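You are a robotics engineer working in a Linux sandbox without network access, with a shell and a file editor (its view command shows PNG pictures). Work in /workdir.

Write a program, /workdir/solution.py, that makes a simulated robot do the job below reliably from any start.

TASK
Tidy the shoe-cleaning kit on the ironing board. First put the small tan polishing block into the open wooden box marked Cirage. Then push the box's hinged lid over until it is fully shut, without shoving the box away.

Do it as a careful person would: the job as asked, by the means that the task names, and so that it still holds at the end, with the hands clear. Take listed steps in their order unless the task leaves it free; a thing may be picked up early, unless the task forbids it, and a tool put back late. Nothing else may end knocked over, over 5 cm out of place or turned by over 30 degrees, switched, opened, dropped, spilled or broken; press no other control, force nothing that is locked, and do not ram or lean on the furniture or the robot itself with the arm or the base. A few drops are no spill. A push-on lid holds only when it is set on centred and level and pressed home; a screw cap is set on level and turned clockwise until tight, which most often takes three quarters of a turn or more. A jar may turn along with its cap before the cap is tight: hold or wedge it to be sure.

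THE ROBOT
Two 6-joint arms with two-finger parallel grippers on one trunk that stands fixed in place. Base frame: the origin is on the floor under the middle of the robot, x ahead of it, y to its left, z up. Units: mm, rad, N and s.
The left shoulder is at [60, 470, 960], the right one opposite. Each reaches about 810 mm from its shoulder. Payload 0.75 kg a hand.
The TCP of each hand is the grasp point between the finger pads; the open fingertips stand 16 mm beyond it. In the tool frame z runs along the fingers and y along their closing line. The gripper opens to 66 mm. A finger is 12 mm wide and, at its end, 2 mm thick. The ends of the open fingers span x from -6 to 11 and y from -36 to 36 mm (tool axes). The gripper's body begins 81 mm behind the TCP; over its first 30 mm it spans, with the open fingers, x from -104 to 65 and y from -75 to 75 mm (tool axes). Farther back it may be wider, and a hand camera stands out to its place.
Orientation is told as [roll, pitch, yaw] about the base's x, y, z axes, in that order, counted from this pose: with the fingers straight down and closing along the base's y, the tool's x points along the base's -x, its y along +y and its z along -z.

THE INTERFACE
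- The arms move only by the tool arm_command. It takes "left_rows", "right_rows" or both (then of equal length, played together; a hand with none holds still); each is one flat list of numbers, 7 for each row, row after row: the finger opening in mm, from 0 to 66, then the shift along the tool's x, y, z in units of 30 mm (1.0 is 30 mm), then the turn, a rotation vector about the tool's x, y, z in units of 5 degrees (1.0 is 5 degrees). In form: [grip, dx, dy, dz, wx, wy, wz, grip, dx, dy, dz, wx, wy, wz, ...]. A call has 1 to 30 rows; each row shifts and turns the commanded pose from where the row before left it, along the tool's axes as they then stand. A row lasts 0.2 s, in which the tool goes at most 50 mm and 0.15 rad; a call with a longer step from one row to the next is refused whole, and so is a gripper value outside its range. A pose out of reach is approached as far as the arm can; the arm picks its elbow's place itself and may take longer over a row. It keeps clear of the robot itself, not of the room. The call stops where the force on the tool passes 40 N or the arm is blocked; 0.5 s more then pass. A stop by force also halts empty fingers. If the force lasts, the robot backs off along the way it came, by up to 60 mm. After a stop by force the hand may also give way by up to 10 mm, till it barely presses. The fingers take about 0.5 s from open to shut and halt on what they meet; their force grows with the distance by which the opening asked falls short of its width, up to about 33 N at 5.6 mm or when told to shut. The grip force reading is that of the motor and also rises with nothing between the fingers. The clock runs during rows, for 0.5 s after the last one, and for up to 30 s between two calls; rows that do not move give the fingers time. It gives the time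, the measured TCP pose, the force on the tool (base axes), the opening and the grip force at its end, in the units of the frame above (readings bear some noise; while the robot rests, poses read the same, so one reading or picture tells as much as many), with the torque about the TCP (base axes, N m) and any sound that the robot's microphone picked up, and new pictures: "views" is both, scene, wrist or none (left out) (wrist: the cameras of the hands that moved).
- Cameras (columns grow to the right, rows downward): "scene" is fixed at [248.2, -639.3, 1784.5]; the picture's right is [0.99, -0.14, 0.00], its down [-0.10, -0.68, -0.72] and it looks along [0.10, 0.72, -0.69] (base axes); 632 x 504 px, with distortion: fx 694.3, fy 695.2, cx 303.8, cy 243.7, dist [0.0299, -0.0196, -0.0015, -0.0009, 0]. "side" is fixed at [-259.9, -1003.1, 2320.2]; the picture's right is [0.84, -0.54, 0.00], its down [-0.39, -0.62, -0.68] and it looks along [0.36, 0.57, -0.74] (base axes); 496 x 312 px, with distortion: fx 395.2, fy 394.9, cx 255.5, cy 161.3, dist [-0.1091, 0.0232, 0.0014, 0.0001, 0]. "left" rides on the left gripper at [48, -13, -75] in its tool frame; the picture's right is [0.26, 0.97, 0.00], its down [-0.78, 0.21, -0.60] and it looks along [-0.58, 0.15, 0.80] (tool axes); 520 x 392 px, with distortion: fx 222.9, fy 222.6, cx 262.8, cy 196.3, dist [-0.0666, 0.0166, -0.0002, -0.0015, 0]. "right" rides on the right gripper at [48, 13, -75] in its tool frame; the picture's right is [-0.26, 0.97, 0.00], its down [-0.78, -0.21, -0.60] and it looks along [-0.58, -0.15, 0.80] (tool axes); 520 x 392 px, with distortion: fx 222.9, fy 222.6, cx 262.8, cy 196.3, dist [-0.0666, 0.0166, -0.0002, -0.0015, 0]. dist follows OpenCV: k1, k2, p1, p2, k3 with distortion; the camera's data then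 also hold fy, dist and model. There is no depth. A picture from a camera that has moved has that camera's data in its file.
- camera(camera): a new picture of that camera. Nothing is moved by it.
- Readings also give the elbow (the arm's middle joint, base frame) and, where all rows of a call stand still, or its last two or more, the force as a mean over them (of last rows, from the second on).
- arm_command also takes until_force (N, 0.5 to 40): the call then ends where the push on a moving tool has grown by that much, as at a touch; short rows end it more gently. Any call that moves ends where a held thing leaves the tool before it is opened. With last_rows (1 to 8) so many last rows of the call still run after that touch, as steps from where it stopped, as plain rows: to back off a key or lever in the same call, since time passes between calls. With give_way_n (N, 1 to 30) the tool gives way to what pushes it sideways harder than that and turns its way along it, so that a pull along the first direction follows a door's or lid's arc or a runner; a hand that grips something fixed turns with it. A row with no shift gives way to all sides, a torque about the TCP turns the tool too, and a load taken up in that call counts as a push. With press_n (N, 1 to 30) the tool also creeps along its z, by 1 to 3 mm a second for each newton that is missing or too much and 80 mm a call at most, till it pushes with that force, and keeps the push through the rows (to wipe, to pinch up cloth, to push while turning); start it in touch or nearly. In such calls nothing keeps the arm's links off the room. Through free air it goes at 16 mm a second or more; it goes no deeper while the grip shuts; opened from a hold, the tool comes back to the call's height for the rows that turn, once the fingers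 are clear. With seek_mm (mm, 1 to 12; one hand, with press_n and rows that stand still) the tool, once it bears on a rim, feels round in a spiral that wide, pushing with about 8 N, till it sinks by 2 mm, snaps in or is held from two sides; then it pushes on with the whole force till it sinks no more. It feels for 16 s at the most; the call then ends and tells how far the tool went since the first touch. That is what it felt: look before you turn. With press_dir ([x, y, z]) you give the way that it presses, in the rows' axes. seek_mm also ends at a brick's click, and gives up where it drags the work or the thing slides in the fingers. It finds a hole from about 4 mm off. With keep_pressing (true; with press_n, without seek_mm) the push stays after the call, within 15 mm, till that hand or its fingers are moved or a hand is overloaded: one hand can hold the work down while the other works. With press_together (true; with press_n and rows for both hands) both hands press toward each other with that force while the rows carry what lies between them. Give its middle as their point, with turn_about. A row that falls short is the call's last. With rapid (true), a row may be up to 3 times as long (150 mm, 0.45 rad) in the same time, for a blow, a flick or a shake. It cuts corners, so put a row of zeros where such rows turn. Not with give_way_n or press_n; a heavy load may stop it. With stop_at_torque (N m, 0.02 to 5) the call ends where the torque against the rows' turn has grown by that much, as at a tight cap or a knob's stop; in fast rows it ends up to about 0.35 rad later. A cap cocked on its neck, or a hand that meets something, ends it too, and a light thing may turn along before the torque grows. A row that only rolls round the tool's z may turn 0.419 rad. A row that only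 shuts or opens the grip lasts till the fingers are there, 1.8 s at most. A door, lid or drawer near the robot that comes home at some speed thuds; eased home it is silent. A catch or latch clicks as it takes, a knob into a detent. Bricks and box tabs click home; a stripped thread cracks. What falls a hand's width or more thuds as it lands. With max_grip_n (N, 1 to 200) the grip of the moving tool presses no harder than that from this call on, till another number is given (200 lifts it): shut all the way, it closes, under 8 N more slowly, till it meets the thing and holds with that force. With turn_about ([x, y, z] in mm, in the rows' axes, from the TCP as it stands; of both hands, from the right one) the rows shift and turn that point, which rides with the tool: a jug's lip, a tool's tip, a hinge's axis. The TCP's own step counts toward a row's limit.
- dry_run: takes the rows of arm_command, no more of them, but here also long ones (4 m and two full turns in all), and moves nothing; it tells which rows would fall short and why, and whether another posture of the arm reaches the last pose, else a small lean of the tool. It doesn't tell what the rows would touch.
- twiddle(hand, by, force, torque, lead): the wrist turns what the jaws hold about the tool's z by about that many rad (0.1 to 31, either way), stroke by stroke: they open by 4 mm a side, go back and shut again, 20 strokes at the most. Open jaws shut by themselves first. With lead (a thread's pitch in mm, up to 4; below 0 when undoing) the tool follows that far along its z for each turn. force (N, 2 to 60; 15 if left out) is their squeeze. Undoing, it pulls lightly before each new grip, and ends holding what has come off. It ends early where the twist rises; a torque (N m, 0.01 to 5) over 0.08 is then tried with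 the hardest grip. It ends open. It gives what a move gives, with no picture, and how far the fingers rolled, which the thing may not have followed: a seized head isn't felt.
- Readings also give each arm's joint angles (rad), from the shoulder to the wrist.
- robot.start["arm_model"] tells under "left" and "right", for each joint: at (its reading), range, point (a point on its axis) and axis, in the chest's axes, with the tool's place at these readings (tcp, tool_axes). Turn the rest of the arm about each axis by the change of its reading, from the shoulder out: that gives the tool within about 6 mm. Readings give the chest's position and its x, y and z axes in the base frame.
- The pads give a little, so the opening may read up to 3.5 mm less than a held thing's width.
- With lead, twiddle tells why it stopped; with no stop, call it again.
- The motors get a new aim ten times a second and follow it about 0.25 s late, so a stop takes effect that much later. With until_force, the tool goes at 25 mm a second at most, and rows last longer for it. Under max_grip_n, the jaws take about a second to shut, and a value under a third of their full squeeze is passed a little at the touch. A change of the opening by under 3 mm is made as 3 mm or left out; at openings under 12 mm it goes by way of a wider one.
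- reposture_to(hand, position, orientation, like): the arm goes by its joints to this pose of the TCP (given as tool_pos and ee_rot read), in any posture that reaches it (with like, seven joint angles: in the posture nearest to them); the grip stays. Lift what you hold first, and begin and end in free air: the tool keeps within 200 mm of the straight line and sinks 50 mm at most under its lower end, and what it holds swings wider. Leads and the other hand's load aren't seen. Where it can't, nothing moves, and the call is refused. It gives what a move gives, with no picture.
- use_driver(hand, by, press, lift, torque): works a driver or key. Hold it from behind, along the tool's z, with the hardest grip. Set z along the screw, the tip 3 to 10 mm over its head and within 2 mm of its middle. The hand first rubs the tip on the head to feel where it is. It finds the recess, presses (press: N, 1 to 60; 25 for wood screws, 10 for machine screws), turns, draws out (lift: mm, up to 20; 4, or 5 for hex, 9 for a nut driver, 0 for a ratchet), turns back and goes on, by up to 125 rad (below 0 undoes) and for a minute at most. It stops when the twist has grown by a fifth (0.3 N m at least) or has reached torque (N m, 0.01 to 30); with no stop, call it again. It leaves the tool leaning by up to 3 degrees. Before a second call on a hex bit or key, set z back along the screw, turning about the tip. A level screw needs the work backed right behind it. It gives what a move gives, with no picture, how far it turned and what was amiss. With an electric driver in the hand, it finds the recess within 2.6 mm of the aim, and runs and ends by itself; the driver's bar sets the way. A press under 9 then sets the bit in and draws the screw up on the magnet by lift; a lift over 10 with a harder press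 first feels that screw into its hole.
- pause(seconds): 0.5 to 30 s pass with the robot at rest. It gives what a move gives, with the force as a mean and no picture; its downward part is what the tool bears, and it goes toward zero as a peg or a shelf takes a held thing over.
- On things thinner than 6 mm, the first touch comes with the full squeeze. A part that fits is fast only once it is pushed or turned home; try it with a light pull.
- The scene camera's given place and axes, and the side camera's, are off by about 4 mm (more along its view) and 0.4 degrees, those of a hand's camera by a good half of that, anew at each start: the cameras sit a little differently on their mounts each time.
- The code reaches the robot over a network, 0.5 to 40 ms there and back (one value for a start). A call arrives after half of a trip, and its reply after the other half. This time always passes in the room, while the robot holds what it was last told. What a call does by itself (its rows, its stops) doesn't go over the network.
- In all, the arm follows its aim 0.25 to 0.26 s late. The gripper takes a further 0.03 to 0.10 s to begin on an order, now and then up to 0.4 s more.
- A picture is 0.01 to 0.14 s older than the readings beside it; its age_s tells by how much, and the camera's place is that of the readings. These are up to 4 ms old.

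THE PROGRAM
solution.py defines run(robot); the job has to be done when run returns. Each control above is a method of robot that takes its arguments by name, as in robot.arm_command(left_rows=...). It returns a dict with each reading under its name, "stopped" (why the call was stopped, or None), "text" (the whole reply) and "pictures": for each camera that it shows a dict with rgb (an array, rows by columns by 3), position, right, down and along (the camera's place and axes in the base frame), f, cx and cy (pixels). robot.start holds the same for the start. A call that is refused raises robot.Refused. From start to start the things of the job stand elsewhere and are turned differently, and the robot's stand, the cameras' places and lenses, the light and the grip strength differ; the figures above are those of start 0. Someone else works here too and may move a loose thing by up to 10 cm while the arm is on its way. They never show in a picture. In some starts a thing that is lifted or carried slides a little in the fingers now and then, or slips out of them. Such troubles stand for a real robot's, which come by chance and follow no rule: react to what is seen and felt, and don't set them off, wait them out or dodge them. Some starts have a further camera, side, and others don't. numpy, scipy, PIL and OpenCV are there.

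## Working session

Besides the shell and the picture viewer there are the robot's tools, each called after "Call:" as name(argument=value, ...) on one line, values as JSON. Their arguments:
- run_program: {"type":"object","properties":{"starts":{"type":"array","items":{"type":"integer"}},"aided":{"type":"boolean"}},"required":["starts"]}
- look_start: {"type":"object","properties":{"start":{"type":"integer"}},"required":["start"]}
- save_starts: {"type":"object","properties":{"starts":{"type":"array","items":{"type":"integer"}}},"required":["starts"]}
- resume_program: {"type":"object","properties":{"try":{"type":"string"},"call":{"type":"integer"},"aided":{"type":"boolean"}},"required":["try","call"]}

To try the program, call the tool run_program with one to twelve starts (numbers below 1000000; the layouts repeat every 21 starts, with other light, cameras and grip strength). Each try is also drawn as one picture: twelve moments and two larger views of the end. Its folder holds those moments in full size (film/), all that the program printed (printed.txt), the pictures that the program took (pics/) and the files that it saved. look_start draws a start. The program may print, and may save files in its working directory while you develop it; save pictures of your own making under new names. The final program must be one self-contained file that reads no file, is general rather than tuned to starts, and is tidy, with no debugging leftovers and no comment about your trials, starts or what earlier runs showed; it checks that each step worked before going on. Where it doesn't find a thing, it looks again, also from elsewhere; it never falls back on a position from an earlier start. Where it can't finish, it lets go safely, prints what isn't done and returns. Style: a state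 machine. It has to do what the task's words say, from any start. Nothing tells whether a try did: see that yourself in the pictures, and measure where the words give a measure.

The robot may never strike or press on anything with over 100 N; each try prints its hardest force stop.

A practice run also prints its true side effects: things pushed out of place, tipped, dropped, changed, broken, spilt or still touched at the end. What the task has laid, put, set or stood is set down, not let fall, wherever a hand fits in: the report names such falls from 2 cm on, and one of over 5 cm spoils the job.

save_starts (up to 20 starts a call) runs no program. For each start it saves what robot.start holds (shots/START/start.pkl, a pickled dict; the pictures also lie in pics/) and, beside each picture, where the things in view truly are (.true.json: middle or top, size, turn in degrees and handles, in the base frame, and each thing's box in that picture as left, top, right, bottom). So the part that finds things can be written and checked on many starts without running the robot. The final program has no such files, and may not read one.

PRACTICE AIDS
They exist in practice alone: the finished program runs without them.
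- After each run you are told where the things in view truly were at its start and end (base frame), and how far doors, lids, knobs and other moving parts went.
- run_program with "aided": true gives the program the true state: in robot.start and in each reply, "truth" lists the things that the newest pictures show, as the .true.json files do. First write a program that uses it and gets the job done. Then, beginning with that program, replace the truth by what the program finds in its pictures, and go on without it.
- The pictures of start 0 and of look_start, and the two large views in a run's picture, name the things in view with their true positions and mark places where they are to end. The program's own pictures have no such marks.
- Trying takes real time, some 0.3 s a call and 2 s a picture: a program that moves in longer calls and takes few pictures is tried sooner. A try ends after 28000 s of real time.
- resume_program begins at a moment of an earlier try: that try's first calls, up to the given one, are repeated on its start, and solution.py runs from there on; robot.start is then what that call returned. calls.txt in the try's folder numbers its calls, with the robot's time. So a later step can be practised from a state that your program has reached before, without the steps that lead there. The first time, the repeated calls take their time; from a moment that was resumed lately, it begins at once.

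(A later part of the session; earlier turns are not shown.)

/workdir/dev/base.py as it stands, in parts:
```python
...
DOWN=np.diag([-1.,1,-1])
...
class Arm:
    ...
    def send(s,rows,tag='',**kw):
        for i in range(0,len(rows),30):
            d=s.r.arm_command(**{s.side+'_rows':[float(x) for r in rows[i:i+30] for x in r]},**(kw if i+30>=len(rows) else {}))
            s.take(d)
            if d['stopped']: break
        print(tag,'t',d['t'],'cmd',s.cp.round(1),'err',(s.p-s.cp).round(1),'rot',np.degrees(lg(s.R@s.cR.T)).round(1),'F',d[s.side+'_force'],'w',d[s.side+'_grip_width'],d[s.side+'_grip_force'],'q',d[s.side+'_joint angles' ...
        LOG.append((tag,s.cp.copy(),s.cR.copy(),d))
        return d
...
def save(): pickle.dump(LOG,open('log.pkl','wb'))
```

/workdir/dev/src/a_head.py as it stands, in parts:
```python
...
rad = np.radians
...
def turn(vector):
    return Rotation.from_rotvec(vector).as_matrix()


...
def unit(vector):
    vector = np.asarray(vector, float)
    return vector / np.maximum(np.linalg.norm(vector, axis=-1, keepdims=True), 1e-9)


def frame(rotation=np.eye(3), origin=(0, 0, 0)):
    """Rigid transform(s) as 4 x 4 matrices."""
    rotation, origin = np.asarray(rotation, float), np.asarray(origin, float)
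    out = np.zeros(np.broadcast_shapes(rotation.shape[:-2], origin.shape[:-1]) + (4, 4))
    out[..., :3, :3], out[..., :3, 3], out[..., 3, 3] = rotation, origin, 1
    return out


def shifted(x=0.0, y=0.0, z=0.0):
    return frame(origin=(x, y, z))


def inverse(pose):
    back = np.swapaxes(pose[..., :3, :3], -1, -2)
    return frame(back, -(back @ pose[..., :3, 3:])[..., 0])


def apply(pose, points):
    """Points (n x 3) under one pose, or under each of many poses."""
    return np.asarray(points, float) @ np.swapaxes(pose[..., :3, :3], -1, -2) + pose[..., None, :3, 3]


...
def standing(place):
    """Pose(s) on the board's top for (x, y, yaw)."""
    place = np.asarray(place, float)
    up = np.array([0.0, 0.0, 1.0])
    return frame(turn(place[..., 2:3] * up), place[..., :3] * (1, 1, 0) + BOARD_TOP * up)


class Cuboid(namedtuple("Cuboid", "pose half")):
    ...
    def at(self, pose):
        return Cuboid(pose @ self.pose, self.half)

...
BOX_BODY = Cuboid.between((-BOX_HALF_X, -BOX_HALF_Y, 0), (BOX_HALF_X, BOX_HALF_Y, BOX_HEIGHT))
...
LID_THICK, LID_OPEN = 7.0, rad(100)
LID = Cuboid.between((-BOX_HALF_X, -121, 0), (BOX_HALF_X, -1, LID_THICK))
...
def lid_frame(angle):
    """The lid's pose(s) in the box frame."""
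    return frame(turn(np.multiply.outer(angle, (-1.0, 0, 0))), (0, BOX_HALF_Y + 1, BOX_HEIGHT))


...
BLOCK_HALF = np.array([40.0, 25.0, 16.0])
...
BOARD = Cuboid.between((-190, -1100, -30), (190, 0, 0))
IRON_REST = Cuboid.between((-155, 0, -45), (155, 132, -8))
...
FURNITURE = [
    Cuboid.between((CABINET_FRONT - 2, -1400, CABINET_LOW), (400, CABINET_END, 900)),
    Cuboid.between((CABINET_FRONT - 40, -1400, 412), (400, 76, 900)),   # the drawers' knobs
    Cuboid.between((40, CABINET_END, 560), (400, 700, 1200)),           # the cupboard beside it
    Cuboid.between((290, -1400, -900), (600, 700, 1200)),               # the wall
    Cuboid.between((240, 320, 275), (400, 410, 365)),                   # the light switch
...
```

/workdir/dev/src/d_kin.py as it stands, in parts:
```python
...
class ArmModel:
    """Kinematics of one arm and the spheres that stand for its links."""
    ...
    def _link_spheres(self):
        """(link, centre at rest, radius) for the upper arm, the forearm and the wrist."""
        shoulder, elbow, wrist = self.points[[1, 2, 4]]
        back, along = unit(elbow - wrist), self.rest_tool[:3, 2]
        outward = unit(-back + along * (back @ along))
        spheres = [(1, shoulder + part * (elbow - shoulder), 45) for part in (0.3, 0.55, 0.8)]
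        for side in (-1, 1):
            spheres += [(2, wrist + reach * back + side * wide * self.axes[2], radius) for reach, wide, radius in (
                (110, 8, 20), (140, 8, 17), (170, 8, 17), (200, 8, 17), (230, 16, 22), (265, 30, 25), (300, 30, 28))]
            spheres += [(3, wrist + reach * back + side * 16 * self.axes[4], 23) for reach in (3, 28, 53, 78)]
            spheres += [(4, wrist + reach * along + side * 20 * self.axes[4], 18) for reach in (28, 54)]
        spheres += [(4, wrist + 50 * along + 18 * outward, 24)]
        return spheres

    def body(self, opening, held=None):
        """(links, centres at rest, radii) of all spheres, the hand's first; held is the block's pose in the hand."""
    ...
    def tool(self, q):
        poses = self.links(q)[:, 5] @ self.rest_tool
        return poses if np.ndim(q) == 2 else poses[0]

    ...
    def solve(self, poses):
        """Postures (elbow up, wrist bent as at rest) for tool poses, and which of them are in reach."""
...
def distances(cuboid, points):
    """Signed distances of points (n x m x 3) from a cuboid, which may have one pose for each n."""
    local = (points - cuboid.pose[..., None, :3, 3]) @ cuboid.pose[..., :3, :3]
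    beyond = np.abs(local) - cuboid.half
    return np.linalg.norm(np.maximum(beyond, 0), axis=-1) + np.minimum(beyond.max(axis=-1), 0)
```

View /workdir/dev/o.png

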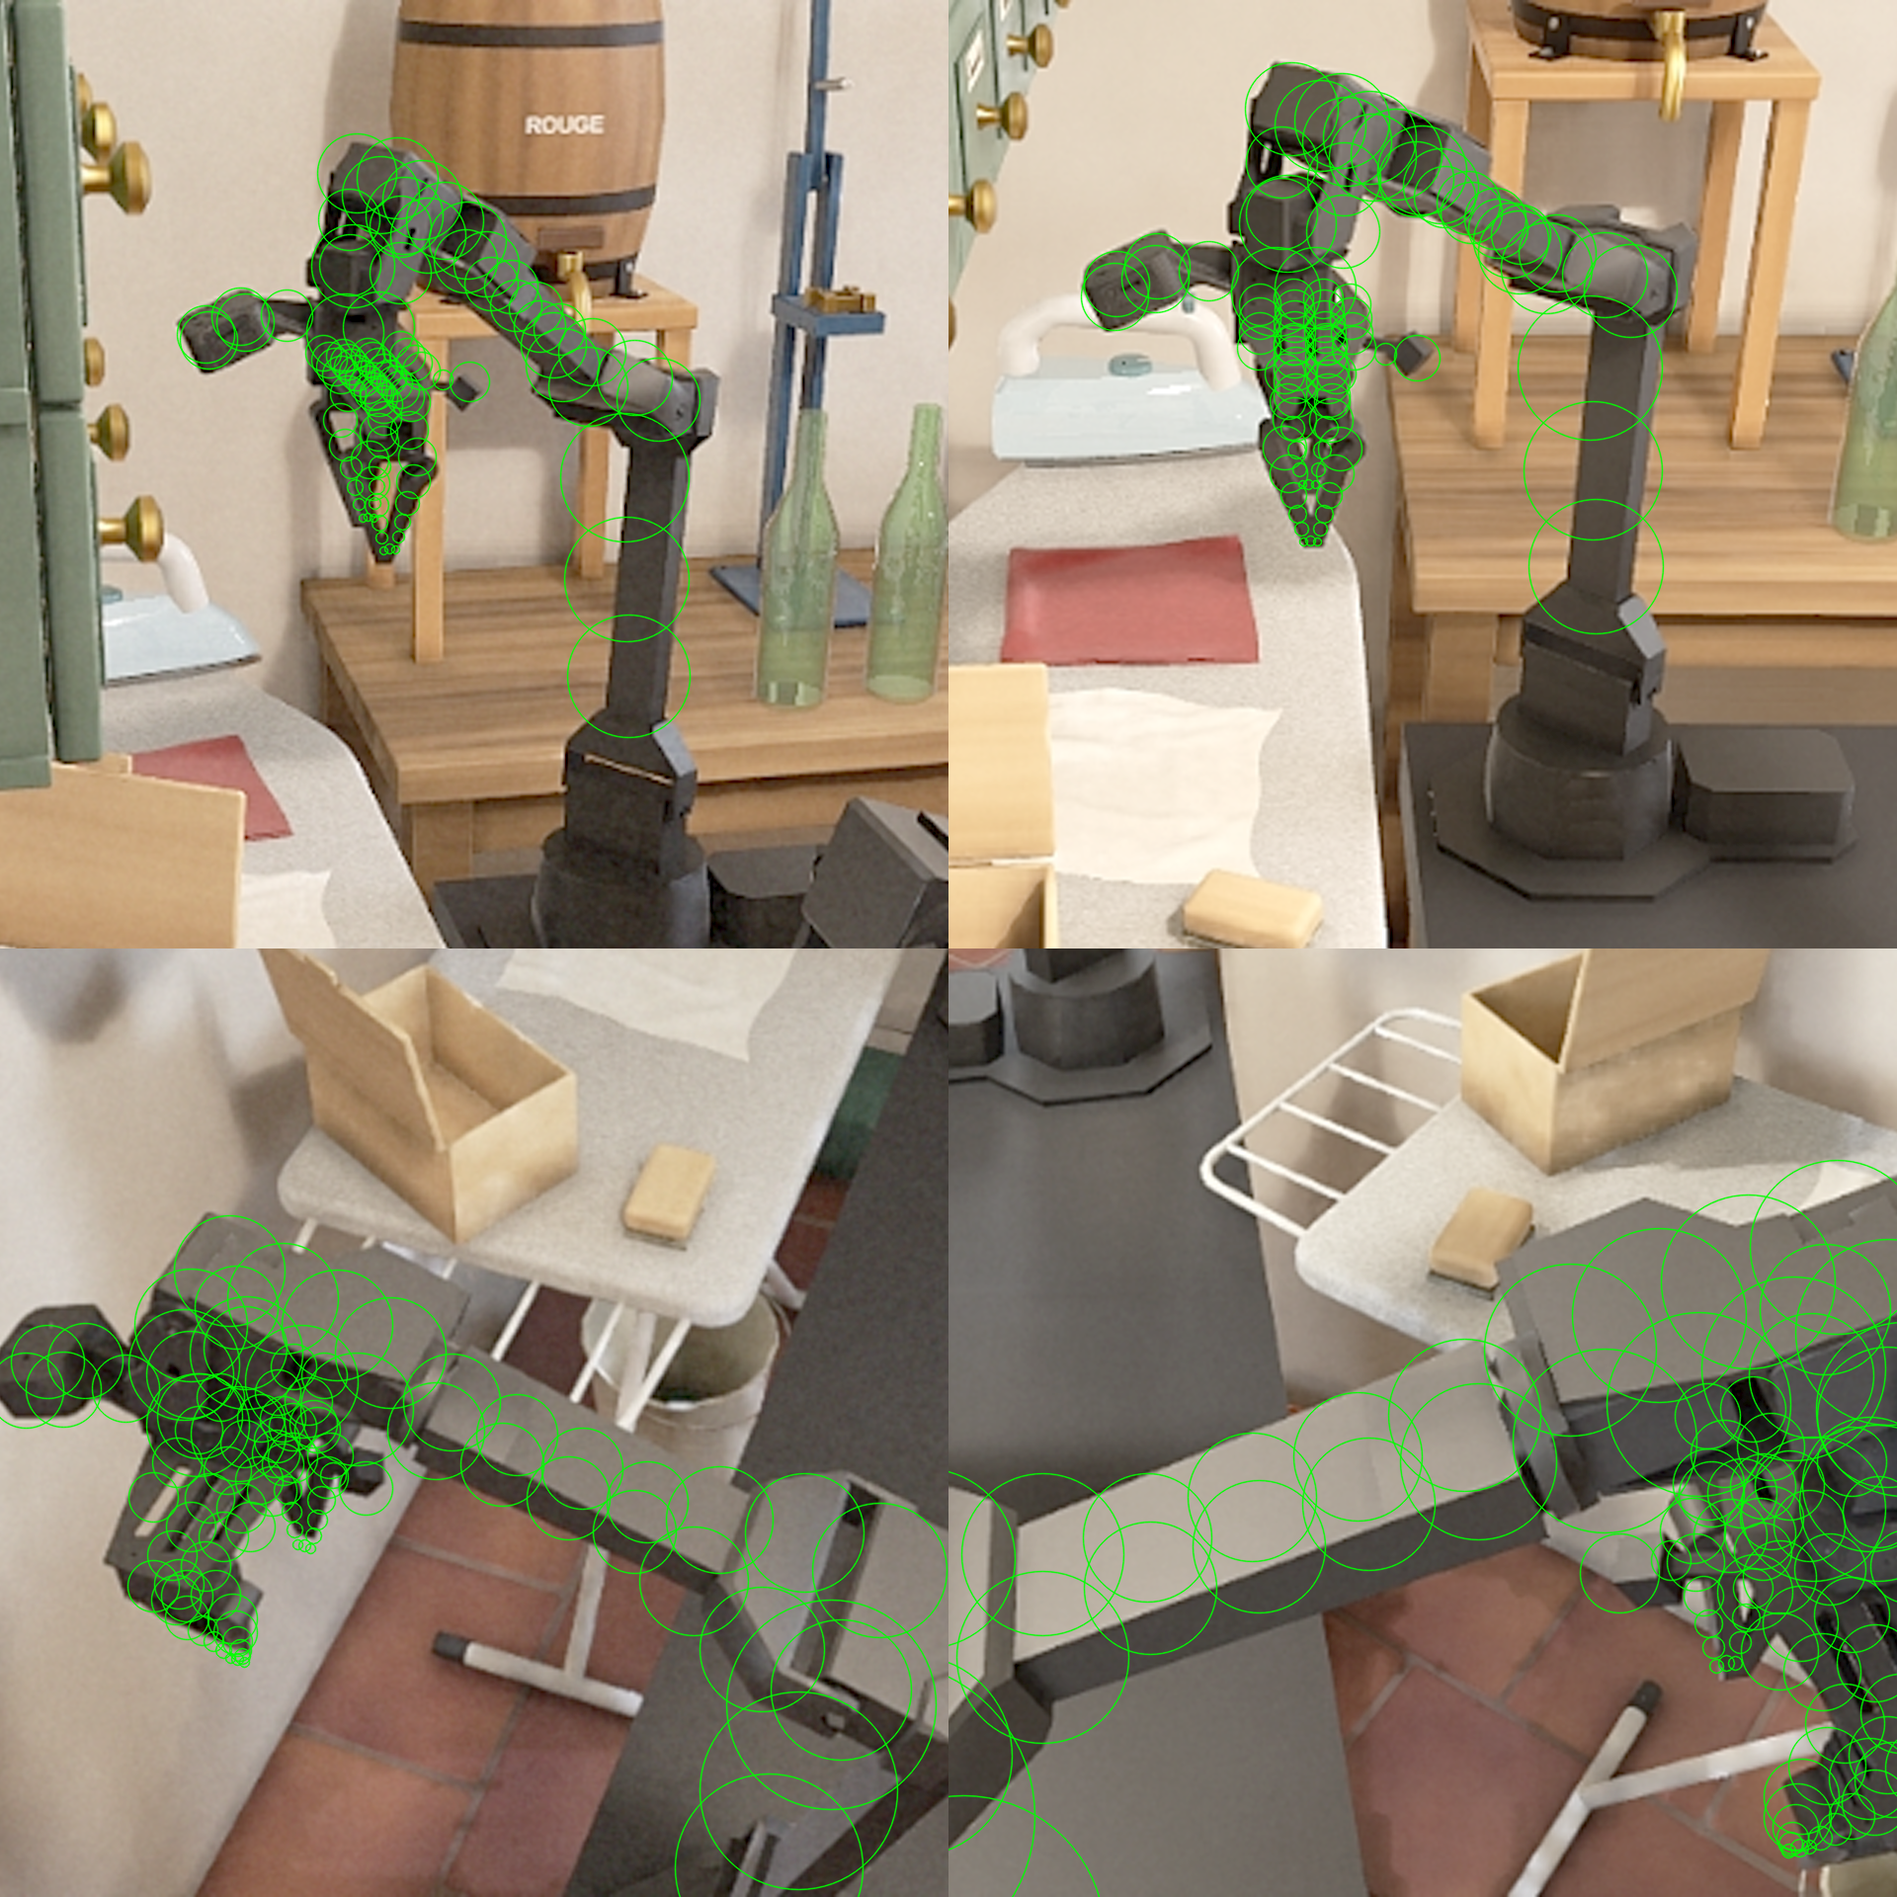

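```bash
cd /workdir/dev; sed -i 's/side \* 16 \* self.axes\[4\], 23/side * 19 * self.axes[4], 23/; s/(265, 30, 25), (300, 30, 28)/(265, 32, 26), (300, 32, 30)/' src/d_kin.py
cat > truth.py <<'EOF'
def T(d,n):
    for t in d.get('truth',[]):
        if t['name']==n: return t
def true_room(things):
    ys={'corks drawer':150,'string drawer':-30,'pegs drawer':-210,'lids drawer':-390,'radish drawer':-570,'nuts drawer':150,'soap drawer':-30,'moulds drawer':-210,'bay drawer':-390}
    for t in things:
        if t['name'] in ys:
            a=-np.array(t['axis']); yaw=np.round(np.arctan2(a[1],a[0])/(np.pi/4))*np.pi/4
            o=np.array(t['handles'][0])-turn([0,0,yaw])@[498-447,ys[t['name']]-96,0]
            return np.array([o[0],o[1],yaw])
def true_place(t): return np.array([t['centre'][0],t['centre'][1],rad(t['yaw'])])
EOF
cat > e3.py <<'EOF'
def run(robot):
    st=robot.start
    room=standing(true_room(st['truth'])); box=standing(true_place(T(st,'shoe polish box'))); blk=standing(true_place(T(st,'felt polishing block')))@shifted(z=16)
    obs=[c.at(room) for c in FURNITURE+[BOARD,IRON_REST]]+[BOX_BODY.at(box),LID.at(box@lid_frame(LID_OPEN)),Cuboid(blk,BLOCK_HALF)]
    side=min(('left','right'),key=lambda s:abs(st[s+'_tool_pos'][1]-box[1,3]))
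    m=ArmModel(st,side); a=Arm(robot,side)
    links,cen,r=m.body(66)
    def clear(q):
        L=m.links(q)[:,links]; P=(L[...,:3,:3]@cen[...,None])[...,0]+L[...,:3,3]
        return np.min([(distances(o,P)-r).min(1) for o in obs],0)
    rng=np.random.default_rng(1); N=20000
    pos=apply(box,rng.uniform([-230,-230,70],[230,230,290],(N,3)))
    R=turn(rng.normal(0,0.35,(N,3))*[1,1,0])@turn(rng.uniform(-np.pi,np.pi,(N,1))*[0,0,1])@DOWN
    poses=frame(R,pos); q,ok=m.solve(poses)
    loc=apply(inverse(poses),[box[:3,3]+[0,0,70]])[:,0]-m.camera
    v=unit(loc); ok&=(v@unit([-0.35,0,0.94])>0.93)&(q[:,4]<1.95)&(np.abs(q[:,3])<1.2)&(np.abs(q[:,5])<2.7)&(pos[:,0]>220)
    q=q[ok]; q=q[clear(q)>35]; print(len(q))
    cur=np.array(st[side+'_joint angles'])[m.joints]; n=0
    for g in q:
        path=cur+np.linspace(0,1,25)[:,None]*(g-cur); c=clear(path)
        if c.min()<min(28,c[0]-1) or np.abs(g-cur).max()>2.5: continue
        k=int(np.abs(g-cur).max()/0.1)+2
        rows=[]
        for P in m.tool(cur+np.linspace(0,1,k)[1:,None]*(g-cur)): rows+=a.rows(P[:3,3],P[:3,:3])
        a.send(rows+[[66,0,0,0,0,0,0]],tag=f'v{n}',views='wrist'); cur=g; n+=1
        if n>=24: break
    save()
EOF
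(cat src/a_head.py src/d_kin.py truth.py; sed -e '/^def unit/d' -e '/^def frame/,+1d' base.py; cat e3.py) > ../solution.py
```

```text
(no output)
```

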